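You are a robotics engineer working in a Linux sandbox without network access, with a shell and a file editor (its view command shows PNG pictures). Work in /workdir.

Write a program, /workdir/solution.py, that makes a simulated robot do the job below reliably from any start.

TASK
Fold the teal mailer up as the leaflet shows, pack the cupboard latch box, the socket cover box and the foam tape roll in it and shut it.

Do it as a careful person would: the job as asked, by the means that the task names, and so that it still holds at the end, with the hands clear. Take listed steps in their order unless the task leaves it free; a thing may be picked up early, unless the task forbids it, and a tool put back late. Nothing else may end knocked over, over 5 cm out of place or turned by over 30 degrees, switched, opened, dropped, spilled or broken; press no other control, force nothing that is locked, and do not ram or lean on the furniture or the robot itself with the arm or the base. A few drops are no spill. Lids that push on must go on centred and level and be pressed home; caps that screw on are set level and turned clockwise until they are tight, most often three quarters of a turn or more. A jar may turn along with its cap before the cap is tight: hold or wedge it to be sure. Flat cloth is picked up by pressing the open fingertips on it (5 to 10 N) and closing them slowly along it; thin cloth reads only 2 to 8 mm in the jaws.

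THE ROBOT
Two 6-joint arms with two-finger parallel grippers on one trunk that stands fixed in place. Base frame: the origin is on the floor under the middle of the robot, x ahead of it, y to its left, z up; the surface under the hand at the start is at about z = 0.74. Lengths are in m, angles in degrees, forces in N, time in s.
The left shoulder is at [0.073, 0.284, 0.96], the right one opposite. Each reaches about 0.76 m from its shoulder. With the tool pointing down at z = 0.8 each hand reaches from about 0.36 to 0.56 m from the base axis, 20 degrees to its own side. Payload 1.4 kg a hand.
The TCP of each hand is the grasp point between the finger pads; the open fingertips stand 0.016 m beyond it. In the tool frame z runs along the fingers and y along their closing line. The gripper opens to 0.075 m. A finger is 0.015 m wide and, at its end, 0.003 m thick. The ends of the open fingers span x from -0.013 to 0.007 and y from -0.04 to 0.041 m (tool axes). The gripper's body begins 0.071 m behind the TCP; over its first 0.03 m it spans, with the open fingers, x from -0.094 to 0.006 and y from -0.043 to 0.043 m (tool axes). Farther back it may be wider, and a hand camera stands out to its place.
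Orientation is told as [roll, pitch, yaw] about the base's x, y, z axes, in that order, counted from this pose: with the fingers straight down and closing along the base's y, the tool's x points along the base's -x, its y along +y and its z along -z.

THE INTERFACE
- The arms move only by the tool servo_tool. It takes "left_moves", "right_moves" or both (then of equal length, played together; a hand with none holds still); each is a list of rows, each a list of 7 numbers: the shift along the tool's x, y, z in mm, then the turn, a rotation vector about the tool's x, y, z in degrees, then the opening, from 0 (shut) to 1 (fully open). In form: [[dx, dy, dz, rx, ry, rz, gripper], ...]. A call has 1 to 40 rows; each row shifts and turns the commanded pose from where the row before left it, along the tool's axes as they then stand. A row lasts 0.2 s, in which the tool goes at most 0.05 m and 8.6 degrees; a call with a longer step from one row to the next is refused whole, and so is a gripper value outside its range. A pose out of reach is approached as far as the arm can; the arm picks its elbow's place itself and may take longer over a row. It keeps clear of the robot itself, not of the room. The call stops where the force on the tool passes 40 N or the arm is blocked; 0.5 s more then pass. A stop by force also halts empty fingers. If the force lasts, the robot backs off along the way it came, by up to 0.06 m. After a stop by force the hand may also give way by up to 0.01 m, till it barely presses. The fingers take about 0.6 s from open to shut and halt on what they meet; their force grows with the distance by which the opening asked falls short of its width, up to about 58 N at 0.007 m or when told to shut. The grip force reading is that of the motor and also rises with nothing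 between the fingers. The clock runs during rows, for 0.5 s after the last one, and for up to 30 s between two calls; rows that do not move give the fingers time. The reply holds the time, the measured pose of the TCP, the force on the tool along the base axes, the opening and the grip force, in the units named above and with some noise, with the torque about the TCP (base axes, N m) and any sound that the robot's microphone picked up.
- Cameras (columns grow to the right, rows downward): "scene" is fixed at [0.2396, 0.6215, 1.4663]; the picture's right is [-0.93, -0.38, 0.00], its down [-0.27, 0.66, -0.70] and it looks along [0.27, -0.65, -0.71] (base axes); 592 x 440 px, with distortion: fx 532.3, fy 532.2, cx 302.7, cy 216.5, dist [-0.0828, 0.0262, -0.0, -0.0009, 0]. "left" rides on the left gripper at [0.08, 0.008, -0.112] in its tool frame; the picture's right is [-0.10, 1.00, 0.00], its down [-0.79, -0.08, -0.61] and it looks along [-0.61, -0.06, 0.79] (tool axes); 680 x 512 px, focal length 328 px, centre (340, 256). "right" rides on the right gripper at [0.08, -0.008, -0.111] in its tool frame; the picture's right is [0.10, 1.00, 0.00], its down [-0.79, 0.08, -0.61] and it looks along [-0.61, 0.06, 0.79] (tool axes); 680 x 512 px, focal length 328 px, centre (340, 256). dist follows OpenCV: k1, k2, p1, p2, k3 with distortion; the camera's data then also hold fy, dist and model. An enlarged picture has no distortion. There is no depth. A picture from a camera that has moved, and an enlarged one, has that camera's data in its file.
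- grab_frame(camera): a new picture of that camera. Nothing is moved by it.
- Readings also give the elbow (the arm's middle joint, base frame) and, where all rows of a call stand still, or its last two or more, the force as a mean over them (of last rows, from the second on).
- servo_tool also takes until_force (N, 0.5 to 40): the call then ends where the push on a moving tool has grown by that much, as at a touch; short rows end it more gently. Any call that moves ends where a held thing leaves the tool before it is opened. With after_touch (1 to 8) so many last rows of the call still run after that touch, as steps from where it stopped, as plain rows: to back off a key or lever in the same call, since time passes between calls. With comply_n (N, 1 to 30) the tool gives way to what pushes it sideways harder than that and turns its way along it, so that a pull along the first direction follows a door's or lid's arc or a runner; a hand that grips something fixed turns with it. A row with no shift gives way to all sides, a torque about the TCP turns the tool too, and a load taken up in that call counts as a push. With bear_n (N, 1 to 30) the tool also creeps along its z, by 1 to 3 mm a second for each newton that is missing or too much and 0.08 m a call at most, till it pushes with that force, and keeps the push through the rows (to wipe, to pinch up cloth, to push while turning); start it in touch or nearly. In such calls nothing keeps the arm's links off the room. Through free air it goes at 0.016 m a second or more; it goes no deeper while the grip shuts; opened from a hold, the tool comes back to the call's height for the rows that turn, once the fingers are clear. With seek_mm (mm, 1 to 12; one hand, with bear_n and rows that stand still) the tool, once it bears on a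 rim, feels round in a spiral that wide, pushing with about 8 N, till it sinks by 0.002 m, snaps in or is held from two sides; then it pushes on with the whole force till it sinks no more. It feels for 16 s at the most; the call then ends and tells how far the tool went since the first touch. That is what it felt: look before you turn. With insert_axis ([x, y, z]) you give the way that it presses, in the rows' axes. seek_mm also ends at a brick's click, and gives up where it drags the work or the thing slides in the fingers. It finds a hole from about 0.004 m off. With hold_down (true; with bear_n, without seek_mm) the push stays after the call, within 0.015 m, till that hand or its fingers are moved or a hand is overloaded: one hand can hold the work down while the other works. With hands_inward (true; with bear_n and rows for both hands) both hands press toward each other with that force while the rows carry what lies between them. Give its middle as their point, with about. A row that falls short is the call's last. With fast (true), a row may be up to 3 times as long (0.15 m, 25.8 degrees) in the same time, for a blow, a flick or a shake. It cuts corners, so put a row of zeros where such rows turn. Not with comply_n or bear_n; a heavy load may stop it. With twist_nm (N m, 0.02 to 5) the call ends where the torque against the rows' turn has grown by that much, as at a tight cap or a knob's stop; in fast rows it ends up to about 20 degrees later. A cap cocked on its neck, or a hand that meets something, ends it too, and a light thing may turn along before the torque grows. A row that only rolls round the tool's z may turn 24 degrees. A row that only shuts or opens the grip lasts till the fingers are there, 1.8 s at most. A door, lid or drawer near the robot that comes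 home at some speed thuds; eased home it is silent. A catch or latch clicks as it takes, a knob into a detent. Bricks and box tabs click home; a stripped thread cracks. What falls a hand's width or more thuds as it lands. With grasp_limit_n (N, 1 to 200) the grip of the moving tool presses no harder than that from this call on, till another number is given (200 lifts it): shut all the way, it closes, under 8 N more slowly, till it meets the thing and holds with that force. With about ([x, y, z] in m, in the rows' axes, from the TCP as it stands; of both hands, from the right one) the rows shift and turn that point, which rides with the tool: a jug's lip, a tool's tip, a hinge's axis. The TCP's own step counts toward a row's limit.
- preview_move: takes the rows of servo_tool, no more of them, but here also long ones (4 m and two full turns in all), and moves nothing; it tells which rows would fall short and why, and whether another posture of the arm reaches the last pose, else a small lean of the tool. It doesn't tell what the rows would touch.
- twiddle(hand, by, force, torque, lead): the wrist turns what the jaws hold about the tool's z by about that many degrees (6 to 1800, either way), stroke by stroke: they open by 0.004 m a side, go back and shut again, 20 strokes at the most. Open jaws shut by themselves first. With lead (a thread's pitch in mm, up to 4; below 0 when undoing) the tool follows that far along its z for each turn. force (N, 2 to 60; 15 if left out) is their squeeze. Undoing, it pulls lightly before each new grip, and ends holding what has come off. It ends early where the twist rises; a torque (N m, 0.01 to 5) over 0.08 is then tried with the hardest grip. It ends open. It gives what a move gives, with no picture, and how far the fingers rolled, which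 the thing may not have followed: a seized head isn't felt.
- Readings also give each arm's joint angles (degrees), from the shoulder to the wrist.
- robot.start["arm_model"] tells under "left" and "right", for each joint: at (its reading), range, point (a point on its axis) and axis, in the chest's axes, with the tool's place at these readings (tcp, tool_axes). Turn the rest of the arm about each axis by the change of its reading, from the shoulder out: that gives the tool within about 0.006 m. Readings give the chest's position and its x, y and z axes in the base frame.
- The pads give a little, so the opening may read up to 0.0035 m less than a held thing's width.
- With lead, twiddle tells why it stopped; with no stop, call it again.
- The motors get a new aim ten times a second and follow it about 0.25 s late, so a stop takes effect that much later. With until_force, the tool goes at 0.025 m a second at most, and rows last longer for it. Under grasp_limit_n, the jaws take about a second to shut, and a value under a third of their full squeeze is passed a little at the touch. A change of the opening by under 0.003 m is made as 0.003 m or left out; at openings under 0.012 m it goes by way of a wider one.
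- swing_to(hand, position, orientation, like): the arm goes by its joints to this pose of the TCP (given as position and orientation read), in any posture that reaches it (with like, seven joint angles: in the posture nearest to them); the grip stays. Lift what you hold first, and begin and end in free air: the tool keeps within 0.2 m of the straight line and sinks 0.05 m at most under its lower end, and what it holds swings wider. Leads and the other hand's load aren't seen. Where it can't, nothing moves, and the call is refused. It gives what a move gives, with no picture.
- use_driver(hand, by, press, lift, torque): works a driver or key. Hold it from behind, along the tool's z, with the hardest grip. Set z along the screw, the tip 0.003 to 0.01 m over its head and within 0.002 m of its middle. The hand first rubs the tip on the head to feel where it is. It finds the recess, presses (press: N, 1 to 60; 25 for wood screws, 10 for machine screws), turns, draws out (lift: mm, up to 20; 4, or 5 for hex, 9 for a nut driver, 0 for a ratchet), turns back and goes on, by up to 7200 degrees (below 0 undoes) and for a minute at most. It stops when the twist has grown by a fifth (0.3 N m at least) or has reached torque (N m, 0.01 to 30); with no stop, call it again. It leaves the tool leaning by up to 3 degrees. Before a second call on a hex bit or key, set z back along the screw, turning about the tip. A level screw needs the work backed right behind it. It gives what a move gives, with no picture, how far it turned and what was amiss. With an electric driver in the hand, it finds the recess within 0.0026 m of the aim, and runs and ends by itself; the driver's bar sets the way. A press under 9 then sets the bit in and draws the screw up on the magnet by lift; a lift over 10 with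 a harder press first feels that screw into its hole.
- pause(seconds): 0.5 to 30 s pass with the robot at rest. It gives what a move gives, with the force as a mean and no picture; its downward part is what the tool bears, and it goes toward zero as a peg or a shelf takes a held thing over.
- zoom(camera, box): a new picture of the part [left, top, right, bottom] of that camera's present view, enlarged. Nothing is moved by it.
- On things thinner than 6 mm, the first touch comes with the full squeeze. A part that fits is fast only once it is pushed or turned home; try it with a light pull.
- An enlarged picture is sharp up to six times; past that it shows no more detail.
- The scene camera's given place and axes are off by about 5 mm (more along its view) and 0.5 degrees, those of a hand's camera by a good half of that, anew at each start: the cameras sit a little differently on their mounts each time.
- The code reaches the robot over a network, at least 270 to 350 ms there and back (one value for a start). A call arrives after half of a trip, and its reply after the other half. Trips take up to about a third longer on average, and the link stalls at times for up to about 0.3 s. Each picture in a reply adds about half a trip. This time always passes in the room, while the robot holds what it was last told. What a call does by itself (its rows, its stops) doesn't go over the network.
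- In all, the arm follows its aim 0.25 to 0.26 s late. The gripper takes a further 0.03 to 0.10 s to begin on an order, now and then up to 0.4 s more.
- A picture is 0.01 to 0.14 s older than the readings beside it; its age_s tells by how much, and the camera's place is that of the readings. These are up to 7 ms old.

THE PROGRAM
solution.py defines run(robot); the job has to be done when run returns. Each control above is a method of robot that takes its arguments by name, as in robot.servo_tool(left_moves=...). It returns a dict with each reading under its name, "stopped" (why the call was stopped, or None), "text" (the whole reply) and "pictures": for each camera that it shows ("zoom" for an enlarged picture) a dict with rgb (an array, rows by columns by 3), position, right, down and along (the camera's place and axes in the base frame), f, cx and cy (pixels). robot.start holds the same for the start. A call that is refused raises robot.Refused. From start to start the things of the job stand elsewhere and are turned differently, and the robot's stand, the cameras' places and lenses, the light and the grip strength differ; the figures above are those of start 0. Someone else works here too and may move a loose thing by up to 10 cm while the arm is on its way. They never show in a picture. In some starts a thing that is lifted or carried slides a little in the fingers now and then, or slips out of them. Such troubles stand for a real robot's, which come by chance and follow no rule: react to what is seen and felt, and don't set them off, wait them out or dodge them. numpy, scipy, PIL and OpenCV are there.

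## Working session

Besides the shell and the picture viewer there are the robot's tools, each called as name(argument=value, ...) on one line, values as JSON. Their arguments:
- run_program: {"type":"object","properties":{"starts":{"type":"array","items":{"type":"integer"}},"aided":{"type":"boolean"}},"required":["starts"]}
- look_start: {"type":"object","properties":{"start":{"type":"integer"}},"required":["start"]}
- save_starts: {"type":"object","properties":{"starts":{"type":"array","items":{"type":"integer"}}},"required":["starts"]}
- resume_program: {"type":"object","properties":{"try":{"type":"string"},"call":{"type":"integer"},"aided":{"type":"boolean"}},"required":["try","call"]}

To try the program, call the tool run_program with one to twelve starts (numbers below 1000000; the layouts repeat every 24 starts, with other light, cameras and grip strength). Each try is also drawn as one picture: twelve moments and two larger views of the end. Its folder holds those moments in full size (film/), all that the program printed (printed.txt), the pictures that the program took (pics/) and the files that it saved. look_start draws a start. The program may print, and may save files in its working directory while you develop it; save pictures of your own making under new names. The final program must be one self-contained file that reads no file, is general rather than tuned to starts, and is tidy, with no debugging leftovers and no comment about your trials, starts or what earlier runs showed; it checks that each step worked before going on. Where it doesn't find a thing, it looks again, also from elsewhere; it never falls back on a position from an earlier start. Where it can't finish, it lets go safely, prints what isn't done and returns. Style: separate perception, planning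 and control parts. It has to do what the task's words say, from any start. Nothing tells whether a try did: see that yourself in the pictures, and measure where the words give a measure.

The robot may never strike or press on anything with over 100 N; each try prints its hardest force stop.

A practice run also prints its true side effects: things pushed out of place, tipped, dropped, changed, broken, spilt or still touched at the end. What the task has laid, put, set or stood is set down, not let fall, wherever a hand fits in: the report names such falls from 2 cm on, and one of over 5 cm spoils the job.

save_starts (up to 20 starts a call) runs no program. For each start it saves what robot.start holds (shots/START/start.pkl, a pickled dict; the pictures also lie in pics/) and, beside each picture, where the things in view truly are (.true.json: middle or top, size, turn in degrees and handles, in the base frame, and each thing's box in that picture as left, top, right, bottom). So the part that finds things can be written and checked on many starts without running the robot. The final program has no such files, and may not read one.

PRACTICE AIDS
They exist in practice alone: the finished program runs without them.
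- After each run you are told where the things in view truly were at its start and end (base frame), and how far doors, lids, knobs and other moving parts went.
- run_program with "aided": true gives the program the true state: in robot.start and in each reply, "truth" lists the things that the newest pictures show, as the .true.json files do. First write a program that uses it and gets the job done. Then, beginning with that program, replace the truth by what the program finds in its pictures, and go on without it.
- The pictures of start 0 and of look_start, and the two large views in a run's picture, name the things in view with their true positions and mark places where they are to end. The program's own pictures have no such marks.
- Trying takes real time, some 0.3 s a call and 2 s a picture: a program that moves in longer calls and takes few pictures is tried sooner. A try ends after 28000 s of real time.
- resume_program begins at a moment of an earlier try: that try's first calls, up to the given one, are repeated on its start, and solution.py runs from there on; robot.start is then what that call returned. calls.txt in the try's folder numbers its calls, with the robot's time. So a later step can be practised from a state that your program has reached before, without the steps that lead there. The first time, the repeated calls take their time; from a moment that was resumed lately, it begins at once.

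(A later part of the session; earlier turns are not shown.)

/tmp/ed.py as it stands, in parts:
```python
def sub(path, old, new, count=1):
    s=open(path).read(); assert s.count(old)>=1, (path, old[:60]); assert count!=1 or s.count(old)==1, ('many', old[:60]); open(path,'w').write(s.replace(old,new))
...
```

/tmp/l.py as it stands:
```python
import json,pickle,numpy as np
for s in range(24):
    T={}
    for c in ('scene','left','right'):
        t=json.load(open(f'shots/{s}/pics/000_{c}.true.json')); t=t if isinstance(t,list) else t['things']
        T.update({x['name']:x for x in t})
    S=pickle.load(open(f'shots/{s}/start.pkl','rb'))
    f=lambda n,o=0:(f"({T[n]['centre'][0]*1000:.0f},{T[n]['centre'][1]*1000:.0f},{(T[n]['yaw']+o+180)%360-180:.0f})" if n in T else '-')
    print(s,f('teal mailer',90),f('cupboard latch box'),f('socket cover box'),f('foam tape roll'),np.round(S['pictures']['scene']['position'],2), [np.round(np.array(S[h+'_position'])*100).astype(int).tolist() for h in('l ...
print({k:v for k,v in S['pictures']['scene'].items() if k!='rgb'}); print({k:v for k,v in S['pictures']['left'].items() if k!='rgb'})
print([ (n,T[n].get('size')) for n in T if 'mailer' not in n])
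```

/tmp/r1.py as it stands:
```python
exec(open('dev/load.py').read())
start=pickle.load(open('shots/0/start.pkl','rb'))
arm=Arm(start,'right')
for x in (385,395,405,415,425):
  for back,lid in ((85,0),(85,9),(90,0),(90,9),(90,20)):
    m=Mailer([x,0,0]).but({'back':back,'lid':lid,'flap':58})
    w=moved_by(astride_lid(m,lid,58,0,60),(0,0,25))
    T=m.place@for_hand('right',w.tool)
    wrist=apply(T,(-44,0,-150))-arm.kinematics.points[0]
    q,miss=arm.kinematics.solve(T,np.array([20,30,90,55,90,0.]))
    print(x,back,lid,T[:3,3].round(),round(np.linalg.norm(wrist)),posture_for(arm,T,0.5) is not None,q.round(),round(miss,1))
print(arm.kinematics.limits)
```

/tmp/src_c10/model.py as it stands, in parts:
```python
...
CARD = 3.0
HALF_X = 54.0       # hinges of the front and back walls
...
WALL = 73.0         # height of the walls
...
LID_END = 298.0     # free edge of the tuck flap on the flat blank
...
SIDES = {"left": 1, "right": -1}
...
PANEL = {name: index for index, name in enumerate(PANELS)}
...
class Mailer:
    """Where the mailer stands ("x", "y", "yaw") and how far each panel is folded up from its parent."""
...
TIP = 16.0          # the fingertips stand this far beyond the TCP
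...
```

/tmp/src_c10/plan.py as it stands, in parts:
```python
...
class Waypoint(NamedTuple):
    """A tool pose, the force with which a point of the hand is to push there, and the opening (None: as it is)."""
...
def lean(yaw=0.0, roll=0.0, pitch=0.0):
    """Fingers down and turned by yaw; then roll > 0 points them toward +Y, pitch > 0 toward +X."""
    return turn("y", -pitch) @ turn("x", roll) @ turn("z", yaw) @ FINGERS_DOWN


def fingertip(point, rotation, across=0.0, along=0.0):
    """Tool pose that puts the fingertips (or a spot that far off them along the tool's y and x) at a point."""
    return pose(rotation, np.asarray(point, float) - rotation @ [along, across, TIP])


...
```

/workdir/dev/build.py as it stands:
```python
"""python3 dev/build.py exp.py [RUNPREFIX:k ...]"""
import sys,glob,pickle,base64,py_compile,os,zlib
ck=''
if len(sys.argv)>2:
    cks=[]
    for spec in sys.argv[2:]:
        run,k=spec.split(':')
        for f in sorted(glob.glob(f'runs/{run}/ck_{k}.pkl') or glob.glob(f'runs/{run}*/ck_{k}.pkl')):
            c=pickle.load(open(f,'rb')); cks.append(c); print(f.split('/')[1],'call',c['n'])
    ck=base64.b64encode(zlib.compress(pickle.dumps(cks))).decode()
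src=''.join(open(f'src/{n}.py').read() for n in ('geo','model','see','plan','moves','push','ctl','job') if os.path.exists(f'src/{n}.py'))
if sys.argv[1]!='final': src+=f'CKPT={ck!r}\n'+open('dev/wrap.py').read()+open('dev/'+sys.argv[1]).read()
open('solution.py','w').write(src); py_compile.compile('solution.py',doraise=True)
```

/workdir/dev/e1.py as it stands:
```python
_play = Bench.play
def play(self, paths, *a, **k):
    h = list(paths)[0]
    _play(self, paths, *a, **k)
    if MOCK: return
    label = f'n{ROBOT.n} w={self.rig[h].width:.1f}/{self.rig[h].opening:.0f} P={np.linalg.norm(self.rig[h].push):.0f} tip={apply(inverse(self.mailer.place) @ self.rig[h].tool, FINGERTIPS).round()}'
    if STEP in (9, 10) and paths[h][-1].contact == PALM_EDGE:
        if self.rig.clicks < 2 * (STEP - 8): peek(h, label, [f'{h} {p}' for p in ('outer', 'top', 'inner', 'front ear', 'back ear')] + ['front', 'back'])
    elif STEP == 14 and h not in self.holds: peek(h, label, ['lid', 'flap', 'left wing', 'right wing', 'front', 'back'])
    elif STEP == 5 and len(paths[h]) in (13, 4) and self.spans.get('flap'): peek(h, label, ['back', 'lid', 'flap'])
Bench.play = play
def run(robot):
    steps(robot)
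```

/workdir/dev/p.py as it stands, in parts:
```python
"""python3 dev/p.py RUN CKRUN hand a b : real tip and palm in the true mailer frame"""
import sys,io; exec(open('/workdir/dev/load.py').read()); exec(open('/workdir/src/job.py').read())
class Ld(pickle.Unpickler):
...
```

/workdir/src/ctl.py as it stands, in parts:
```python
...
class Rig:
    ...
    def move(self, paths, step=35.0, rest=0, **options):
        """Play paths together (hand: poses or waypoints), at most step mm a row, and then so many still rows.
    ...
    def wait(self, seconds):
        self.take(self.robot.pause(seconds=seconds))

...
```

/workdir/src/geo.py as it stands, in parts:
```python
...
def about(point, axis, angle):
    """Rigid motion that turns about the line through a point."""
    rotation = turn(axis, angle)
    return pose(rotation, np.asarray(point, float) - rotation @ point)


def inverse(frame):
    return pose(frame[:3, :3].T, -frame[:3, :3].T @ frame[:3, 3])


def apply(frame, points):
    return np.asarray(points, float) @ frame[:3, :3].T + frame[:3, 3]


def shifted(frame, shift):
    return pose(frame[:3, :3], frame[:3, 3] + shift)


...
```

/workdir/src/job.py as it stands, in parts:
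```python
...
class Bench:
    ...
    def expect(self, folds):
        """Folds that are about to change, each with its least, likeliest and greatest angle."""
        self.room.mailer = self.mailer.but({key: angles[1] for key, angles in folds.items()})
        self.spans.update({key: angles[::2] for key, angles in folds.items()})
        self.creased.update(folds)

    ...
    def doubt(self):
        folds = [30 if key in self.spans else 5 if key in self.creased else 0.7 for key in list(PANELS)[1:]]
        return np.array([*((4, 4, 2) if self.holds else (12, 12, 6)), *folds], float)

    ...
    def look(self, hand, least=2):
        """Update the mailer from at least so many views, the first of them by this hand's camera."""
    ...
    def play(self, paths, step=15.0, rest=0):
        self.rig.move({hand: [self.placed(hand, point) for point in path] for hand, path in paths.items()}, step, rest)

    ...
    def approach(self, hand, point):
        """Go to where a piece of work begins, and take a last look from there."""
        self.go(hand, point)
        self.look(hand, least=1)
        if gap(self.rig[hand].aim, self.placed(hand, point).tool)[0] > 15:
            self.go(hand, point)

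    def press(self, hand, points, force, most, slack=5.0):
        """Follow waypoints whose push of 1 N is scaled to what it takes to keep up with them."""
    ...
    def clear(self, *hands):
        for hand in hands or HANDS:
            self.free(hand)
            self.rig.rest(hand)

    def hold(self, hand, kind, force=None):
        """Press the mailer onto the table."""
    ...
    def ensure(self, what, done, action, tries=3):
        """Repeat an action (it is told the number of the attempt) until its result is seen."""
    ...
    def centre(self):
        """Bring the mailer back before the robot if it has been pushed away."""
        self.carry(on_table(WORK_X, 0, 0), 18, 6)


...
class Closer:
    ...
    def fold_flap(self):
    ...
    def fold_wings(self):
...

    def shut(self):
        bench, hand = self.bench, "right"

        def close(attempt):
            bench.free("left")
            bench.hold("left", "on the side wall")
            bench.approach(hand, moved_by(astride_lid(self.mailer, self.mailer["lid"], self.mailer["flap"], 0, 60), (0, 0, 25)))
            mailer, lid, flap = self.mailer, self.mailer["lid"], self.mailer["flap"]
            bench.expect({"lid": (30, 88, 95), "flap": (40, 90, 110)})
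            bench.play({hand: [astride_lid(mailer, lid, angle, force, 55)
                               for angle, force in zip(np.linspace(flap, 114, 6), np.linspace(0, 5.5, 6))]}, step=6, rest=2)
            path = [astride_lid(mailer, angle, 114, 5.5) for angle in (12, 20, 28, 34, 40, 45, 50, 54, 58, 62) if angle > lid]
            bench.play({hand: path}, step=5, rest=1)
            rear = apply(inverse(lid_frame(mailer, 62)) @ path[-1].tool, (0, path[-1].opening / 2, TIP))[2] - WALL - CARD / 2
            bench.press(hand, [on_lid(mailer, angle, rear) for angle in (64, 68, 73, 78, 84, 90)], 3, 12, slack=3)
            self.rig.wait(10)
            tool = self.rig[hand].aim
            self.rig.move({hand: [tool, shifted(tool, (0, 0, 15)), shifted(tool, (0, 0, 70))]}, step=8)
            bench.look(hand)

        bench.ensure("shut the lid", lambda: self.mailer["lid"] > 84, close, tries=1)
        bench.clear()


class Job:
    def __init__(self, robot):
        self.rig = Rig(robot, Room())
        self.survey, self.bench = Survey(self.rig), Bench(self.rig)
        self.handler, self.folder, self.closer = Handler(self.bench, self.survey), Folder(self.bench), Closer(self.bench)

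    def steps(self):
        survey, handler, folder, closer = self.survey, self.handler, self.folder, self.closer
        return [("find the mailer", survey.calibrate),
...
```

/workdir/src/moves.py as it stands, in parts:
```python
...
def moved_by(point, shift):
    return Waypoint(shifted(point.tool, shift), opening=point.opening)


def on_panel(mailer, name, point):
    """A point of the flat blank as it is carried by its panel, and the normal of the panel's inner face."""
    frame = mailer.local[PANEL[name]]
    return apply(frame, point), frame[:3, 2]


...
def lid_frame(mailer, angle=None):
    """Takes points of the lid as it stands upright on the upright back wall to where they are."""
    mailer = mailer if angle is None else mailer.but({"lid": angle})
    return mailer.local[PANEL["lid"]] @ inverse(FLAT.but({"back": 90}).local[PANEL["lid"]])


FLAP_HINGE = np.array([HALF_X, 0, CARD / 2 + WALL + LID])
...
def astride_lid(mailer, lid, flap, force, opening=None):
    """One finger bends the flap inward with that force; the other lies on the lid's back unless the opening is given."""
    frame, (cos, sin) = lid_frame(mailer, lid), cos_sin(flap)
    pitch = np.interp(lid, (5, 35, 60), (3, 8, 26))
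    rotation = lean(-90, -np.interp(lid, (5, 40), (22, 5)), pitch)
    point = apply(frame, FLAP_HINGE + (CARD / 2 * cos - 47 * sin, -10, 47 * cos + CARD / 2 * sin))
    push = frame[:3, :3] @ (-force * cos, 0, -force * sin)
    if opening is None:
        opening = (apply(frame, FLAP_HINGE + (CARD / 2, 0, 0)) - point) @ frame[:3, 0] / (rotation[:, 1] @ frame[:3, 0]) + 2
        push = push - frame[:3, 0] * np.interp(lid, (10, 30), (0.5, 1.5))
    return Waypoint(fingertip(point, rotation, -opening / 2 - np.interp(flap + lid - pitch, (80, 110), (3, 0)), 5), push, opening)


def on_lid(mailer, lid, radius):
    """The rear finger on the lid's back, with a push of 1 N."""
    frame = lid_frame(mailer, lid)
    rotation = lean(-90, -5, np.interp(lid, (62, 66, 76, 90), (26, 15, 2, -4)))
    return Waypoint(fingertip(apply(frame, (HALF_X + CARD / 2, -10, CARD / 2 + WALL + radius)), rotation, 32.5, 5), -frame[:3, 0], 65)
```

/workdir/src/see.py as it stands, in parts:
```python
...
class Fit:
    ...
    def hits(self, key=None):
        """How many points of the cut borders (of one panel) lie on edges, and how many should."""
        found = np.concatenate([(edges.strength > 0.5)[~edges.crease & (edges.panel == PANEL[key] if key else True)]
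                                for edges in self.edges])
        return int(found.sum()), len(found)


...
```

```bash
cd /workdir; cat /tmp/ed.py; cat > /tmp/e11.py <<'EOF'
exec(open('/tmp/ed.py').read())
sub('moves','''    rotation = lean(-90, -np.interp(lid, (5, 40), (22, 5)), pitch)
''','''    rotation = lean(-90, -np.interp(lid + mailer["back"], (85, 100, 128), (42, 24, 5)), pitch)
''')
sub('moves','''def on_lid(mailer, lid, radius):''','''def open_lid(mailer):
    """The shut fingers reach under the flap from the side and bend the lid back: way in, bend, way out."""
    def at(lid, y, off, force=0.0):
        frame = lid_frame(mailer, lid) @ about(FLAP_HINGE, "y", -mailer["flap"])
        return Waypoint(fingertip(apply(frame, FLAP_HINGE + (-off, y, 22)), lean(0, -70)), force * frame[:3, 0], 0)

    now = mailer["lid"]
    return ([moved_by(at(now, 150, 22), (0, 0, 25)), at(now, 95, 22), at(now, 62, 22)],
            [at(lid, 62, 8, 2) for lid in np.linspace(now, -12, 8)],
            [at(lid, 62, 14) for lid in (5, 20, 30)] + [at(30, 95, 22), moved_by(at(30, 150, 22), (0, 0, 25))])


def on_lid(mailer, lid, radius):''')
s=open('src/job.py').read()
a=s.index('    def shut(self):'); b=s.index('class Job:')
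s=s[:a]+'''    def reopen(self, hand):
        bench = self.bench
        bench.approach(hand, open_lid(self.mailer)[0][0])
        way_in, bend, way_out = open_lid(self.mailer)
        bench.play({hand: way_in})
        bench.expect({"lid": (-5, 18, 70), "flap": (20, 55, 90)})
        bench.play({hand: bend}, step=10)
        self.rig.wait(8)
        bench.play({hand: way_out})
        bench.look(hand)

    def press_lid(self, hand, radius, angles):
        bench = self.bench
        bench.expect({"lid": (30, 88, 95), "flap": (40, 90, 110), "left wing": (40, 92, 110), "right wing": (40, 92, 110)})
        bench.press(hand, [on_lid(self.mailer, angle, radius) for angle in angles], 3, 12, slack=3)
        self.rig.wait(10)
        tool = self.rig[hand].aim
        self.rig.move({hand: [tool, shifted(tool, (0, 0, 15)), shifted(tool, (0, 0, 70))]}, step=8)

    def tuck(self, hand):
        """The jaws keep the flap bent sharply inward while they bring the lid down, so that it passes the front wall."""
        bench = self.bench
        bench.approach(hand, moved_by(astride_lid(self.mailer, self.mailer["lid"], self.mailer["flap"], 0, 60), (0, 0, 20)))
        mailer, lid, flap = self.mailer, self.mailer["lid"], self.mailer["flap"]
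        bench.expect({"lid": (0, 50, 95), "flap": (30, 65, 110)})
        bench.play({hand: [astride_lid(mailer, lid, angle, force, 55)
                           for angle, force in zip(np.linspace(flap, 114, 6), np.linspace(0, 5.5, 6))]}, step=6, rest=2)
        path = [astride_lid(mailer, angle, 114, 5.5) for angle in (12, 20, 28, 34, 40, 45, 50, 54, 58, 62) if angle > lid]
        bench.play({hand: path}, step=5, rest=1)
        rear = apply(inverse(lid_frame(mailer, 62)) @ path[-1].tool, (0, path[-1].opening / 2, TIP))[2] - WALL - CARD / 2
        self.press_lid(hand, rear, (64, 68, 73, 78, 84, 90))

    def is_tucked(self):
        """Whether the flap's edge and both wings are inside the walls."""
        edge = on_panel(self.mailer, "flap", (LID_END, 0, 0))[0]
        return edge[0] > -HALF_X - 8 and edge[2] < WALL and all(self.mailer[f"{side} wing"] > 78 for side in SIDES)

    def shut(self):
        bench, hand = self.bench, "right"

        def advance(_):
            if self.mailer["lid"] < 32:
                self.fold_flap()
                self.fold_wings()
            bench.centre()
            bench.hold("left", "on the side wall")
            if self.mailer["lid"] < 32:
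                self.tuck(hand)
            elif self.is_tucked():
                bench.approach(hand, moved_by(on_lid(self.mailer, self.mailer["lid"], 85), (0, 0, 30)))
                self.press_lid(hand, 85, np.linspace(self.mailer["lid"], 90, 4))
            else:
                self.reopen(hand)
            bench.look(hand, least=3)

        bench.ensure("shut the lid", lambda: self.mailer["lid"] > 84 and self.is_tucked(), advance, tries=7)
        bench.clear()


'''+s[b:]
open('src/job.py','w').write(s)
EOF
python3 /tmp/e11.py; python3 /tmp/r1.py | awk '{print}' | cut -c1-90; sed -n '/^class Fit/,/^def find_blank/p' src/see.py
```

```text
def sub(path, old, new, count=1):
    s=open(path).read(); assert s.count(old)>=1, (path, old[:60]); assert count!=1 or s.count(old)==1, ('many', old[:60]); open(path,'w').write(s.replace(old,new))
def between(path, a, b, new):
    s=open(path).read(); i=s.index(a); j=s.index(b,i+len(a)) if b else len(s); open(path,'w').write(s[:i]+new+s[j:])
385 85 0 [450.   9. 991.] 532 False [ 37.  54.  22.  88.  74. -51.] 1.3
385 85 9 [429.   9. 986.] 518 True [ 39.  44.  42.  78.  77. -49.] 0.0
385 90 0 [432.   9. 989.] 519 True [ 38.  44.  42.  78.  75. -50.] 0.0
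385 90 9 [412.   9. 981.] 504 True [ 41.  38.  53.  73.  77. -48.] 0.0
385 90 20 [389.  11. 969.] 490 True [ 45.  35.  60.  70.  83. -45.] 0.0
395 85 0 [460.   9. 991.] 540 False [ 36.  56.  18.  88.  74. -52.] 51.4
395 85 9 [439.   9. 986.] 525 True [ 39.  48.  35.  82.  77. -50.] 0.0
395 90 0 [442.   9. 989.] 526 True [ 38.  48.  34.  82.  75. -51.] 0.0
395 90 9 [422.   9. 981.] 511 True [ 40.  41.  48.  75.  77. -49.] 0.0
395 90 20 [399.  11. 969.] 496 True [ 44.  38.  56.  72.  83. -46.] 0.0
405 85 0 [470.   9. 991.] 547 False [ 36.  65.   2.  88.  74. -53.] 11.1
405 85 9 [449.   9. 986.] 532 False [ 38.  54.  23.  87.  76. -51.] 0.0
405 90 0 [452.   9. 989.] 533 False [ 37.  55.  21.  88.  74. -52.] 0.4
405 90 9 [432.   9. 981.] 518 True [ 39.  44.  42.  78.  77. -50.] 0.0
405 90 20 [409.  11. 969.] 503 True [ 43.  40.  52.  74.  83. -47.] 0.0
415 85 0 [480.   9. 991.] 554 False [ 35.  65.   2.  88.  74. -53.] 17.9
415 85 9 [459.   9. 986.] 539 False [ 37.  67.   2.  88.  76. -52.] 5.2
415 90 0 [462.   9. 989.] 540 False [ 36.  58.  15.  88.  74. -52.] 57.1
415 90 9 [442.   9. 981.] 525 True [ 38.  48.  35.  81.  77. -50.] 0.0
415 90 20 [419.  11. 969.] 510 True [ 42.  43.  48.  76.  83. -48.] 0.0
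425 85 0 [490.   9. 991.] 562 False [ 34.  65.   2.  88.  74. -54.] 22.3
425 85 9 [469.   9. 986.] 546 False [ 36.  65.   2.  88.  76. -52.] 10.4
425 90 0 [472.   9. 989.] 547 False [ 35.  65.   2.  88.  74. -53.] 11.2
425 90 9 [452.   9. 981.] 532 False [ 38.  54.  24.  86.  76. -51.] 0.0
425 90 20 [429.  11. 969.] 516 True [ 41.  46.  42.  78.  83. -48.] 0.0
[[-148.  173.]
 [ -88.  118.]
 [   2.  175.]
 [ -88.   88.]
 [   2.  178.]
 [-118.  118.]]
class Fit:
    """The mailer and the cameras, drawn from a guess onto the edges that the views show."""

    def __init__(self, views, guess, doubt, start=None, reaches=(16, 10, 6, 4, 3, 3)):
        size = len(guess.values)
        prior = np.r_[guess.values, np.zeros(6 * len(views))]
        stiffness = np.concatenate([doubt, *(view.doubt for view in views)]) ** -2.0
        state = np.r_[(start or guess).values, prior[size:]]
        for reach in reaches:
            self.mailer = Mailer(state[:size])
            self.views = [view.moved(change) for view, change in zip(views, state[size:].reshape(-1, 6))]
            self.edges = [Edges(self.mailer, view, reach) for view in self.views]
            blocks, offsets, weights = [], [], []
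            for number, (view, edges) in enumerate(zip(self.views, self.edges)):
                block = np.zeros((len(edges.points), len(state)))
                block[:, :size], block[:, size + 6 * number:size + 6 * number + 6] = edges.gradients(self.mailer, view)
                noise = 0.7 + np.where(edges.crease, 1.5, 0.4) * view.focal / edges.depth + 0.1 * reach
                blocks.append(block)
                offsets.append(edges.offsets)
                weights.append((edges.strength > 0.4) * edges.strength / noise ** 2 / 3)
            jacobian, offsets, weights = np.vstack(blocks), np.concatenate(offsets), np.concatenate(weights)
            step = np.zeros(len(state))
            for scale in (1.0, 0.4, 0.3):
                robust = weights / (1 + ((offsets - jacobian @ step) / (scale * reach)) ** 2) ** 2
                information = jacobian.T @ (jacobian * robust[:, None]) + np.diag(stiffness)
                step = np.linalg.solve(information, jacobian.T @ (robust * offsets) + stiffness * (prior - state))
            state = state + step
        self.mailer, self.covariance = Mailer(state[:size]), np.linalg.inv(information)
        self.doubt = np.sqrt(np.diag(self.covariance)[:size])
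        self.surprise = float((stiffness * (state - prior) ** 2).sum())

    def hits(self, key=None):
        """How many points of the cut borders (of one panel) lie on edges, and how many should."""
        found = np.concatenate([(edges.strength > 0.5)[~edges.crease & (edges.panel == PANEL[key] if key else True)]
                                for edges in self.edges])
        return int(found.sum()), len(found)


def agreement(mailer, views):
    return sum(area_score(mailer, view) / 6 + Edges(mailer, view, 3).score() for view in views)


def place_by_area(views, guess, wide):
    """The guess, shifted and turned so that it covers the most teal."""
    def score(place):
        mailer = Mailer(np.r_[place, guess.values[3:]])
        return sum(area_score(mailer, view) for view in views)

    starts = guess.values[:3] + (lattice((-120, 120, 9), (-120, 120, 9), (-45, 45, 7)) if wide else np.zeros((1, 3)))
    place, _ = max((climb(score, start, (10, 10, 4)) for start in sorted(starts, key=score)[-3:]), key=lambda peak: peak[1])
    return Mailer(np.r_[place, guess.values[3:]])


def settle(views, guess, doubt, spans, start=None):
    """A fit in which the folds with a span have been searched all over it; in doubt the guess is preferred."""
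    def merit(mailer):
        return agreement(mailer, fit.views) - sum(min(100, 4 * abs(mailer[key] - guess[key])) for key in spans)

    fit = Fit(views, guess, doubt, start, reaches=(16, 10, 6, 4))
    together = [fit.mailer.but({key: low + share * (high - low) for key, (low, high) in spans.items()})
                for share in np.linspace(0, 1, 12)]
    mailer = max([fit.mailer] + together * (len(spans) > 1), key=merit)
    for key in list(spans) * min(2, len(spans)):
        mailer = max((mailer.but({key: angle}) for angle in (mailer[key], guess[key], *np.linspace(*spans[key], 22))), key=merit)
    return Fit(views, guess, doubt, mailer, reaches=(10, 6, 4, 3, 3))


def first_guesses(views, guess, spans):
    """Ever bolder guesses: as expected, nearby, nearby with one fold not made, and anywhere around."""
    yield guess
    yield place_by_area(views, guess, wide=False)
    for key, (low, _) in spans.items():
        yield place_by_area(views, guess.but({key: low}), wide=False)
    yield place_by_area(views, guess, wide=True)


def track(views, guess, doubt, spans):
    """The mailer as these views show it, or None if they leave it in doubt."""
    fits = []
    for start in first_guesses(views, guess, spans):
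        fits.append(settle(views, guess.at(start.place), doubt, spans, start))
        best = max(fits, key=lambda fit: agreement(fit.mailer, fit.views))
        found, expected = best.hits()
        if found > (0.6 if len(fits) > 1 else 0.75) * expected:
            folds_sure = all(best.doubt[Mailer.KEYS[key]] < (15 if key.endswith(("top", "inner")) else 5) for key in spans)
            return best if folds_sure and np.all(best.doubt[:3] < (2, 2, 1)) else None
    return None


CELL, PLAN_RIGHT, PLAN_SHAPE = 4.0, -700.0, (225, 350)  # plans of the table: rows run along x, columns along y


def plan_points(height):
    x, y = CELL * np.indices(PLAN_SHAPE)
    return np.dstack([x, y + PLAN_RIGHT, np.full_like(x, TABLE_Z + height)])


def table_picture(views, measure, height=0.0):
    """For each view, the plan of a measure of colour at a height over the table."""
    points, plans = plan_points(height), []
    for view in views:
        pixels, depth = view.project(points)
        plans.append(np.where(view.shows(pixels, depth), measure(view.sample(pixels)), np.nan))
    return np.array(plans)


def merged(plans):
    return np.nansum(plans, 0) / np.maximum(1, np.isfinite(plans).sum(0))


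def best_match(plan, outlines, yaws):
    """(score, x, y, yaw) of the place at which a flat shape covers most of a plan."""
    half = int(max(np.abs(outline).max() for outline in outlines) * 1.2 / CELL) + 2
    padded, best = np.pad(np.float32(plan), half), []
    for yaw in yaws:
        stencil = np.zeros((2 * half + 1,) * 2, np.float32)
        for outline in outlines:
            cv2.fillPoly(stencil, [np.int32(16 * ((outline @ turn("z", yaw)[:2, :2].T)[:, ::-1] / CELL + half))], 1, shift=4)
        _, score, _, (column, row) = cv2.minMaxLoc(cv2.matchTemplate(padded, stencil, cv2.TM_CCORR))
        best.append((score / stencil.sum(), row * CELL, column * CELL + PLAN_RIGHT, yaw))
    return max(best)


def find_blank(views):Traceback (most recent call last):
  File "/tmp/e11.py", line 2, in <module>
    sub('moves','''    rotation = lean(-90, -np.interp(lid, (5, 40), (22, 5)), pitch)
    ~~~^^^^^^^^^^^^^^^^^^^^^^^^^^^^^^^^^^^^^^^^^^^^^^^^^^^^^^^^^^^^^^^^^^^^^^^^^^^^^^
    ''','''    rotation = lean(-90, -np.interp(lid + mailer["back"], (85, 100, 128), (42, 24, 5)), pitch)
    ^^^^^^^^^^^^^^^^^^^^^^^^^^^^^^^^^^^^^^^^^^^^^^^^^^^^^^^^^^^^^^^^^^^^^^^^^^^^^^^^^^^^^^^^^^^^^^^^^^^^^
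    ''')
    ^^^^
  File "<string>", line 2, in sub
FileNotFoundError: [Errno 2] No such file or directory: 'moves'
```

```bash
cd /workdir; sed -i "s/sub('moves',/sub('src\/moves.py',/" /tmp/e11.py; cat >> /tmp/e11.py <<'EOF'
sub('src/see.py','''            folds_sure = all(best.doubt[Mailer.KEYS[key]] < (15 if key.endswith(("top", "inner")) else 5) for key in spans)
            return best if folds_sure and np.all(best.doubt[:3] < (2, 2, 1)) else None
''','''            return best if all(map(best.tells, ("x", "y", "yaw", *spans))) else None
''')
sub('src/see.py','''    def hits(self, key=None):
        """How many points of the cut borders (of one panel) lie on edges, and how many should."""
        found = np.concatenate([(edges.strength > 0.5)[~edges.crease & (edges.panel == PANEL[key] if key else True)]
                                for edges in self.edges])
        return int(found.sum()), len(found)
''','''    def hits(self):
        """How many points of the cut borders lie on edges, and how many should."""
        found = np.concatenate([(edges.strength > 0.5)[~edges.crease] for edges in self.edges])
        return int(found.sum()), len(found)

    def tells(self, key):
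        """Whether a value is known as well as it needs to be; a lid that is down hides its flap and wings."""
        kind = key.split()[-1]
        hidden = kind in ("flap", "wing") and self.mailer["lid"] > 70
        return hidden or self.doubt[Mailer.KEYS[key]] < {"x": 2, "y": 2, "yaw": 1, "top": 15, "inner": 15}.get(kind, 5)
''')
EOF
grep -n "hits(" src/*.py dev/wrap.py dev/v.py dev/t9.py; python3 /tmp/e11.py; python3 /tmp/r1.py | cut -c1-90
```

```text
src/see.py:222:    def hits(self, key=None):
src/see.py:273:        found, expected = best.hits()
src/see.py:332:    found, expected = fit.hits()
dev/v.py:7:    print(spec,'hits',f.hits(),T.hits(),'agree',round(agreement(f.mailer,f.views)),round(agreement(T.mailer,T.views)),'doubt',f.doubt[:3],{k:(round(f.mailer[k]),round(T.mailer[k]),round(float(f.doubt[Mailer.KEYS[k]]),1)) for k in r['spans']})
dev/t9.py:18:            if bad or not fit or ALL or sel: print(d[5:],i,'st',r['step'],'OK ' if fit else 'BAD',n,'hits',f.hits(),'doubt',f.doubt[:3],{abbr(k):round(float(f.doubt[Mailer.KEYS[k]]),1) for k in r['spans']},' '.join(f'{abbr(k)}={e:.0f}({T[k]:.0f})' for k,e in bad.items()),f'{time.time()-t0:.1f}s')
385 85 0 [450.   3. 990.] 496 True [ 30.  32.  67.  55.  56. -52.] 0.0
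385 85 9 [429.   6. 985.] 497 True [ 36.  33.  62.  63.  67. -51.] 0.0
385 90 0 [432.   5. 988.] 493 True [ 34.  31.  66.  59.  62. -51.] 0.0
385 90 9 [412.   8. 981.] 494 True [ 39.  34.  61.  66.  73. -49.] 0.0
385 90 20 [389.  10. 969.] 485 True [ 44.  33.  64.  67.  81. -46.] 0.0
395 85 0 [460.   3. 990.] 504 True [ 30.  34.  63.  57.  56. -53.] 0.0
395 85 9 [439.   6. 985.] 504 True [ 35.  36.  58.  64.  67. -52.] 0.0
395 90 0 [442.   5. 988.] 500 True [ 33.  34.  62.  61.  62. -52.] 0.0
395 90 9 [422.   8. 981.] 501 True [ 38.  36.  57.  68.  73. -50.] 0.0
395 90 20 [399.  10. 969.] 492 True [ 43.  35.  60.  69.  81. -46.] 0.0
405 85 0 [470.   3. 990.] 512 True [ 29.  37.  58.  59.  56. -54.] 0.0
405 85 9 [449.   6. 985.] 512 True [ 34.  38.  54.  67.  67. -52.] 0.0
405 90 0 [452.   5. 988.] 508 True [ 32.  36.  58.  63.  62. -53.] 0.0
405 90 9 [432.   8. 981.] 508 True [ 37.  39.  53.  70.  72. -50.] 0.0
405 90 20 [409.  10. 969.] 498 True [ 42.  38.  57.  70.  81. -47.] 0.0
415 85 0 [480.   3. 990.] 520 True [ 29.  40.  53.  61.  55. -54.] 0.0
415 85 9 [459.   6. 985.] 519 True [ 34.  41.  48.  69.  66. -53.] 0.0
415 90 0 [462.   5. 988.] 515 True [ 32.  39.  53.  65.  61. -53.] 0.0
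415 90 9 [442.   8. 981.] 515 True [ 37.  42.  48.  72.  72. -51.] 0.0
415 90 20 [419.  10. 969.] 505 True [ 41.  40.  53.  72.  81. -48.] 0.0
425 85 0 [490.   3. 990.] 528 True [ 28.  43.  47.  64.  55. -55.] 0.0
425 85 9 [469.   6. 985.] 527 True [ 33.  45.  42.  72.  66. -54.] 0.0
425 90 0 [472.   5. 988.] 523 True [ 31.  42.  48.  67.  61. -54.] 0.0
425 90 9 [452.   8. 981.] 523 True [ 36.  45.  42.  75.  72. -52.] 0.0
425 90 20 [429.  10. 969.] 512 True [ 41.  43.  48.  74.  81. -49.] 0.0
[[-148.  173.]
 [ -88.  118.]
 [   2.  175.]
 [ -88.   88.]
 [   2.  178.]
 [-118.  118.]]
```

```bash
cd /workdir; python3 dev/build.py e1.py; time python3 dev/mock.py -q 0 12 2 17 9 10 2>&1 | head -40; python3 /tmp/l.py
```

```text
start 0
   897.2 DONE
   
start 12
   1010.9 DONE
   
start 2
   905.3 DONE
   
start 17
   926.7 DONE
   2r:stand=-16 11r:stand=0
start 9
   930.0 DONE
   
start 10
   969.7 DONE
   
0 (330,-142,6) (353,232,-51) (511,-332,-111) (357,-535,-3) [0.24 0.62 1.47] [[27, -2, 95], [26, -30, 100]]
1 (464,78,-151) (461,419,-154) (499,-407,-177) (606,-219,-149) [ 0.46 -0.7   1.51] [[31, 14, 98], [30, -16, 99]]
2 (504,9,118) (529,346,89) (462,-471,52) (412,-282,-80) [0.41 0.73 1.48] [[31, 12, 95], [37, -21, 95]]
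3 (455,-51,-161) (381,282,-12) (377,-461,-81) (276,-324,126) [0.5  0.61 1.57] [[27, 4, 95], [33, -29, 95]]
4 (487,87,-61) (403,360,-57) (292,-254,103) (516,-430,-46) [0.1  0.94 1.7 ] [[30, 14, 102], [31, -13, 100]]
5 (453,38,-36) (578,307,-161) (436,-301,58) (566,-317,-8) [ 0.23 -0.71  1.34] [[32, 11, 95], [25, -10, 102]]
6 (367,-43,-7) (329,315,162) (368,-390,-82) (534,-428,135) [ 0.11 -0.61  1.65] [[29, 41, 95], [21, -51, 97]]
7 (429,-135,-61) (437,241,-150) (269,-389,-3) (451,-472,-57) [0.13 0.9  2.23] [[27, -1, 95], [29, -26, 95]]
8 (338,-77,-23) (374,323,-86) (646,-380,-23) (426,-379,160) [0.16 0.98 1.69] [[27, 3, 95], [31, -25, 103]]
9 (438,-71,1) (394,411,21) (618,-295,-68) (293,-255,-163) [0.1  0.8  1.36] [[26, 8, 97], [36, -17, 95]]
10 (379,-50,4) (507,376,-176) (301,-363,26) (462,-394,134) [0.08 0.67 1.41] [[27, 3, 95], [35, -27, 95]]
11 (332,-97,-4) (489,179,-131) (398,-442,116) (598,-276,161) [-0.07 -1.15  1.55] [[27, 0, 95], [30, -26, 95]]
12 (430,-122,9) (514,366,-165) (459,-463,156) (600,-406,82) [ 0.42 -0.75  1.54] [[27, 2, 98], [31, -24, 95]]
13 (295,-92,22) (534,312,-70) (541,-240,52) (257,-365,143) [0.28 0.8  1.38] [[27, 5, 95], [31, -24, 95]]
14 (277,-155,-16) (423,257,126) (523,-365,-102) (561,-473,-120) [0.15 1.11 2.03] [[27, -1, 95], [33, -38, 95]]
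15 (385,77,0) (397,430,-92) (492,-209,85) (298,-207,57) [0.3  0.76 1.53] [[30, 15, 98], [31, -11, 95]]
16 (389,67,-15) (292,468,-136) (429,-329,-26) (421,-164,29) [ 0.38 -0.94  1.69] [[35, 18, 95], [26, -8, 100]]
17 (455,-11,-145) (441,298,-16) (230,-325,-100) (525,-406,116) [ 0.49 -0.84  1.35] [[32, 9, 95], [36, -23, 95]]
18 (444,-109,53) (356,271,126) (597,-399,-68) (366,-325,133) [ 0.5  -0.83  1.49] [[27, 4, 99], [30, -26, 95]]
19 (366,-61,1) (443,407,26) (634,-245,-51) (496,-354,-69) [ 0.36 -0.66  1.62] [[27, 7, 101], [24, -49, 102]]
20 (362,-197,21) (358,239,-91) (318,-466,-160) (447,-497,-101) [-0.04 -1.12  1.59] [[27, -4, 95], [27, -28, 95]]
21 (361,-27,-2) (329,377,-160) (497,-340,-46) (240,-242,-127) [ 0.02 -0.99  1.59] [[32, 9, 95], [30, -15, 99]]
22 (428,-55,43) (392,286,95) (444,-342,-27) (332,-235,61) [0.18 0.57 1.52] [[27, 5, 95], [30, -16, 100]]
23 (397,-20,2) (389,371,-125) (255,-246,110) (523,-362,160) [-0.22  0.83  2.19] [[26, 9, 101], [33, -22, 95]]
{'position': array([-0.223 ,  0.8278,  2.1875]), 'right': array([-0.7911, -0.6117,  0.    ]), 'down': array([-0.4787,  0.619 , -0.6226]), 'along': array([ 0.3809, -0.4925, -0.7825]), 'f': 554.2, 'cx': 302.7, 'cy': 216.5, 'fy': 554.1, 'dist': array([-0.0828,  0.0262, -0.    , -0.0009,  0.    ]), 'model': 'radial', 'age_s': 0.073}
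{'position': array([0.1767, 0.0977, 1.1195]), 'right': array([ 0.1011,  0.9948, -0.0114]), 'down': array([ 0.7903, -0.0734,  0.6083]), 'along': array([ 0.6044, -0.0704, -0.7936]), 'f': 327.7, 'cx': 340.0, 'cy': 256.0, 'age_s': 0.023}
[('cupboard latch box', [0.105, 0.048, 0.018]), ('socket cover box', [0.085, 0.052, 0.017]), ('foam tape roll', [0.052, 0.052, 0.016])]
real	1m0.430s
user	0m59.606s
sys	0m1.012s
```

run_program(starts=[0,2,4,9,10,12,17,22,1,6,14,20], aided=true)

```text
start 0: the program ran to its end; ended at 1437 s after 980 calls; force stops 2, the hardest at 40 N; side effects: none; picture: runs/067_start0/film.png
truly, at the start (base frame, m): teal mailer middle [0.33, -0.142, 0.741], turned -84.0 degrees; cupboard latch box middle [0.353, 0.232, 0.749], turned -51.0 degrees; teal mailer inside top [0.334, -0.141, 0.743], turned -84.0 degrees; socket cover box middle [0.511, -0.332, 0.748], turned -111.0 degrees; foam tape roll middle [0.357, -0.535, 0.748], turned -3.0 degrees; teal mailer left front ear middle [0.228, -0.039, 0.741], turned to -0.0 degrees (shut 90.0, open 0.0); teal mailer left outer wall middle [0.315, -0.013, 0.741], turned to -0.0 degrees (shut 90.0, open 0.0); teal mailer left wall top middle [0.31, 0.027, 0.741], turned to 0.0 degrees (shut 90.0, open 0.0); teal mailer left inner wall middle [0.306, 0.066, 0.741], turned to 0.0 degrees (shut 90.0, open 0.0); teal mailer front wall middle [0.24, -0.152, 0.741], turned to 0.0 degrees (shut 90.0, open 0.0); teal mailer left back ear middle [0.405, -0.019, 0.741], turned to 0.0 degrees (shut 90.0, open 0.0); teal mailer right front ear middle [0.254, -0.265, 0.741], turned to -0.0 degrees (shut 90.0, open 0.0); teal mailer right outer wall middle [0.344, -0.271, 0.741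], turned to -0.0 degrees (shut 90.0, open 0.0); teal mailer right wall top middle [0.349, -0.311, 0.741], turned to 0.0 degrees (shut 90.0, open 0.0); teal mailer back wall middle [0.42, -0.132, 0.741], turned to -0.0 degrees (shut 90.0, open 0.0); teal mailer right inner wall middle [0.353, -0.35, 0.741], turned to 0.0 degrees (shut 90.0, open 0.0)
truly, at the end (base frame, m): teal mailer middle [0.427, 0.003, 0.741], turned -87.0 degrees; teal mailer inside top [0.431, 0.003, 0.743], turned -87.0 degrees; socket cover box middle [0.473, -0.484, 0.748], turned 179.0 degrees; foam tape roll middle [0.357, -0.535, 0.748], turned -3.0 degrees; teal mailer tuck flap middle [0.437, 0.003, 0.945], turned to -1.1 degrees (shut 90.0, open 0.0); teal mailer lid middle [0.465, 0.004, 0.864], turned to 20.1 degrees (shut 90.0, open 0.0); teal mailer left lid wing middle [0.46, 0.113, 0.864], turned to -0.7 degrees (shut 90.0, open 0.0); teal mailer left wall top middle [0.423, 0.093, 0.815], turned to 89.0 degrees (shut 90.0, open 0.0); teal mailer front wall middle [0.372, 0.0, 0.778], turned to 89.2 degrees (shut 90.0, open 0.0); teal mailer left front ear middle [0.392, 0.091, 0.777], turned to 89.5 degrees (shut 90.0, open 0.0); teal mailer left inner wall middle [0.423, 0.089, 0.779], turned to 90.4 degrees (shut 90.0, open 0.0); teal mailer left outer wall middle [0.423, 0.096, 0.778], turned to 89.6 degrees (shut 90.0, open 0.0); teal mailer right wall top middle [0.431, -0.087, 0.815], turned to 88.1 degrees (shut 90.0, open 0.0); teal mailer right lid wing middle [0.47, -0.104, 0.864], turned to -0.8 degrees (shut 90.0, open 0.0); teal mailer left back ear middle [0.453, 0.094, 0.777], turned to 89.5 degrees (shut 90.0, open 0.0); teal mailer back wall middle [0.481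, 0.005, 0.778], turned to 89.0 degrees (shut 90.0, open 0.0)
truly, parts that move: teal mailer left front ear turns from 90 (shut) to 0 (open) degrees: -0 at the start, -18.2 to 165.7 on the way, 89.5 at the end; teal mailer left outer wall turns from 90 (shut) to 0 (open) degrees: -0 at the start, -0 to 90.4 on the way, 89.6 at the end; teal mailer left wall top turns from 90 (shut) to 0 (open) degrees: 0 at the start, -0.1 to 94.7 on the way, 89 at the end; teal mailer left inner wall turns from 90 (shut) to 0 (open) degrees: 0 at the start, 0 to 113.2 on the way, 90.4 at the end; teal mailer front wall turns from 90 (shut) to 0 (open) degrees: 0 at the start, -0.1 to 144.8 on the way, 89.2 at the end; teal mailer left back ear turns from 90 (shut) to 0 (open) degrees: 0 at the start, -10.2 to 162 on the way, 89.5 at the end; teal mailer right front ear turns from 90 (shut) to 0 (open) degrees: -0 at the start, -6 to 163.4 on the way, 89.5 at the end; teal mailer right outer wall turns from 90 (shut) to 0 (open) degrees: -0 at the start, -0 to 90.3 on the way, 89.6 at the end
258 TROUBLE 186 a move was stopped: stopped in row 10 (left hand): the force on the tool passed its limit at 40 N (the readings are from after the stop); the commanded pose is now the measured one
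515 TROUBLE 347 the left arm would meet the robot or a joint's end
853 TROUBLE 553 a move was stopped: stopped in row 15 (left hand): the force on the tool passed its limit at 40 N (the readings are from after the stop); the commanded pose is now the measured one
871 TROUBLE 570 the left arm would meet the robot or a joint's end
995 TROUBLE 671 a move was stopped: stopped in row 3 (right hand): the held thing left the tool; the commanded pose is now the measured one
1036 TROUBLE 696 the mailer is not to be made out
1300 TROUBLE 882 the cupboard latch box cannot be located
1332 TROUBLE 898 the mailer is not to be made out
1340 TROUBLE 900 a pose is out of the right arm's reach
1427 TROUBLE 970 could not slide the mailer to its place
1434 TROUBLE 976 the left arm would meet the robot or a joint's end
1434 TROUBLE 980 the left arm would meet the robot or a joint's end
1434 FAILED in 11

start 2: the program ran to its end; ended at 1659 s after 987 calls; force stops 0; side effects: none; picture: runs/067_start2/film.png
truly, at the start (base frame, m): teal mailer middle [0.504, 0.009, 0.741], turned 28.0 degrees; cupboard latch box middle [0.529, 0.346, 0.749], turned 89.0 degrees; teal mailer inside top [0.502, 0.012, 0.743], turned 28.0 degrees; socket cover box middle [0.462, -0.471, 0.748], turned 52.0 degrees; foam tape roll middle [0.412, -0.282, 0.748], turned -80.0 degrees; teal mailer left lid wing middle [0.325, 0.116, 0.741], turned to 0.0 degrees (shut 90.0, open 0.0); teal mailer left back ear middle [0.362, 0.035, 0.741], turned to 0.0 degrees (shut 90.0, open 0.0); teal mailer left front ear middle [0.445, -0.123, 0.741], turned to -0.0 degrees (shut 90.0, open 0.0); teal mailer lid middle [0.421, 0.168, 0.741], turned to -0.0 degrees (shut 90.0, open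 0.0); teal mailer left inner wall middle [0.319, -0.088, 0.741], turned to -0.0 degrees (shut 90.0, open 0.0); teal mailer left wall top middle [0.354, -0.07, 0.741], turned to -0.0 degrees (shut 90.0, open 0.0); teal mailer tuck flap middle [0.381, 0.243, 0.741], turned to -0.0 degrees (shut 90.0, open 0.0); teal mailer back wall middle [0.462, 0.089, 0.741], turned to -0.0 degrees (shut 90.0, open 0.0); teal mailer left outer wall middle [0.389, -0.052, 0.741], turned to -0.0 degrees (shut 90.0, open 0.0); teal mailer front wall middle [0.546, -0.071, 0.741], turned to -0.0 degrees (shut 90.0, open 0.0); teal mailer right lid wing middle [0.518, 0.218, 0.741], turned to 0.0 degrees (shut 90.0, open 0.0)
truly, at the end (base frame, m): teal mailer middle [0.438, 0.589, 0.53], turned -98.0 degrees; cupboard latch box middle [0.394, -0.075, 0.749], turned -91.0 degrees; socket cover box middle [0.405, -0.488, 0.748], turned -1.0 degrees; foam tape roll middle [0.523, -0.485, 0.748], turned -20.0 degrees; teal mailer right outer wall middle [0.434, 0.558, 0.626], turned to 89.7 degrees (shut 90.0, open 0.0); teal mailer right lid wing middle [0.486, 0.608, 0.694], turned to 0.7 degrees (shut 90.0, open 0.0); teal mailer right wall top middle [0.438, 0.588, 0.647], turned to 81.7 degrees (shut 90.0, open 0.0)
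truly, parts that move: teal mailer left lid wing turns from 90 (shut) to 0 (open) degrees: 0 at the start, 0 to 1.5 on the way, 0.7 at the end; teal mailer left back ear turns from 90 (shut) to 0 (open) degrees: 0 at the start, -7.3 to 166.6 on the way, 89.5 at the end; teal mailer left front ear turns from 90 (shut) to 0 (open) degrees: -0 at the start, -16.8 to 165.5 on the way, 89.5 at the end; teal mailer lid turns from 90 (shut) to 0 (open) degrees: -0 at the start, -0 to 28.5 on the way, 10 at the end; teal mailer left inner wall turns from 90 (shut) to 0 (open) degrees: -0 at the start, -0 to 111.3 on the way, 93 at the end; teal mailer left wall top turns from 90 (shut) to 0 (open) degrees: -0 at the start, -0.1 to 87.7 on the way, 86.5 at the end; teal mailer tuck flap turns from 90 (shut) to 0 (open) degrees: -0 at the start, -1.1 to 9.3 on the way, 0.3 at the end; teal mailer back wall turns from 90 (shut) to 0 (open) degrees: -0 at the start, -0 to 139.8 on the way, 90 at the end
940 TROUBLE 607 the cupboard latch box cannot be located
977 TROUBLE 625 the mailer is not to be made out
1034 TROUBLE 655 the mailer is not to be made out
1087 TROUBLE 677 the mailer is not to be made out
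1118 TROUBLE 691 the mailer is not to be made out
1169 TROUBLE 714 the mailer is not to be made out
1188 TROUBLE 728 a move was stopped: stopped in row 3 (left hand): the held thing left the tool; the commanded pose is now the measured one
1222 TROUBLE 746 the mailer is not to be made out
1297 TROUBLE 791 the mailer is not to be made out
1357 TROUBLE 829 the mailer is not to be made out
1357 TROUBLE 829 a pose is out of the right arm's reach
1388 TROUBLE 850 the mailer is not to be made out
1394 TROUBLE 852 a pose is out of the right arm's reach
1413 TROUBLE 864 the mailer is not to be made out
1440 TROUBLE 878 the mailer is not to be made out
1492 TROUBLE 900 the mailer is not to be made out
1523 TROUBLE 914 the mailer is not to be made out
1574 TROUBLE 937 the mailer is not to be made out
1620 TROUBLE 964 the mailer is not to be made out
1620 TROUBLE 964 a pose is out of the right arm's reach
1652 TROUBLE 985 the mailer is not to be made out
1658 TROUBLE 987 a pose is out of the right arm's reach
1658 FAILED in 11

start 4: the program ran to its end; ended at 1587 s after 964 calls; force stops 0; side effects: none; picture: runs/067_start4/film.png
truly, at the start (base frame, m): teal mailer middle [0.487, 0.087, 0.741], turned -151.0 degrees; cupboard latch box middle [0.403, 0.36, 0.749], turned -57.0 degrees; teal mailer inside top [0.489, 0.083, 0.743], turned -151.0 degrees; socket cover box middle [0.292, -0.254, 0.748], turned 103.0 degrees; foam tape roll middle [0.516, -0.43, 0.748], turned -46.0 degrees; teal mailer right inner wall middle [0.303, -0.013, 0.741], turned to 0.0 degrees (shut 90.0, open 0.0); teal mailer right front ear middle [0.344, 0.111, 0.741], turned to -0.0 degrees (shut 90.0, open 0.0); teal mailer right wall top middle [0.338,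 0.006, 0.741], turned to 0.0 degrees (shut 90.0, open 0.0); teal mailer right back ear middle [0.43, -0.046, 0.741], turned to 0.0 degrees (shut 90.0, open 0.0); teal mailer right outer wall middle [0.373, 0.025, 0.741], turned to -0.0 degrees (shut 90.0, open 0.0); teal mailer right lid wing middle [0.477, -0.122, 0.741], turned to 0.0 degrees (shut 90.0, open 0.0); teal mailer front wall middle [0.444, 0.166, 0.741], turned to 0.0 degrees (shut 90.0, open 0.0); teal mailer back wall middle [0.53, 0.007, 0.741], turned to -0.0 degrees (shut 90.0, open 0.0); teal mailer lid middle [0.573, -0.071, 0.741], turned to -0.0 degrees (shut 90.0, open 0.0); teal mailer left front ear middle [0.544, 0.22, 0.741], turned to -0.0 degrees (shut 90.0, open 0.0); teal mailer tuck flap middle [0.614, -0.145, 0.741], turned to -0.0 degrees (shut 90.0, open 0.0)
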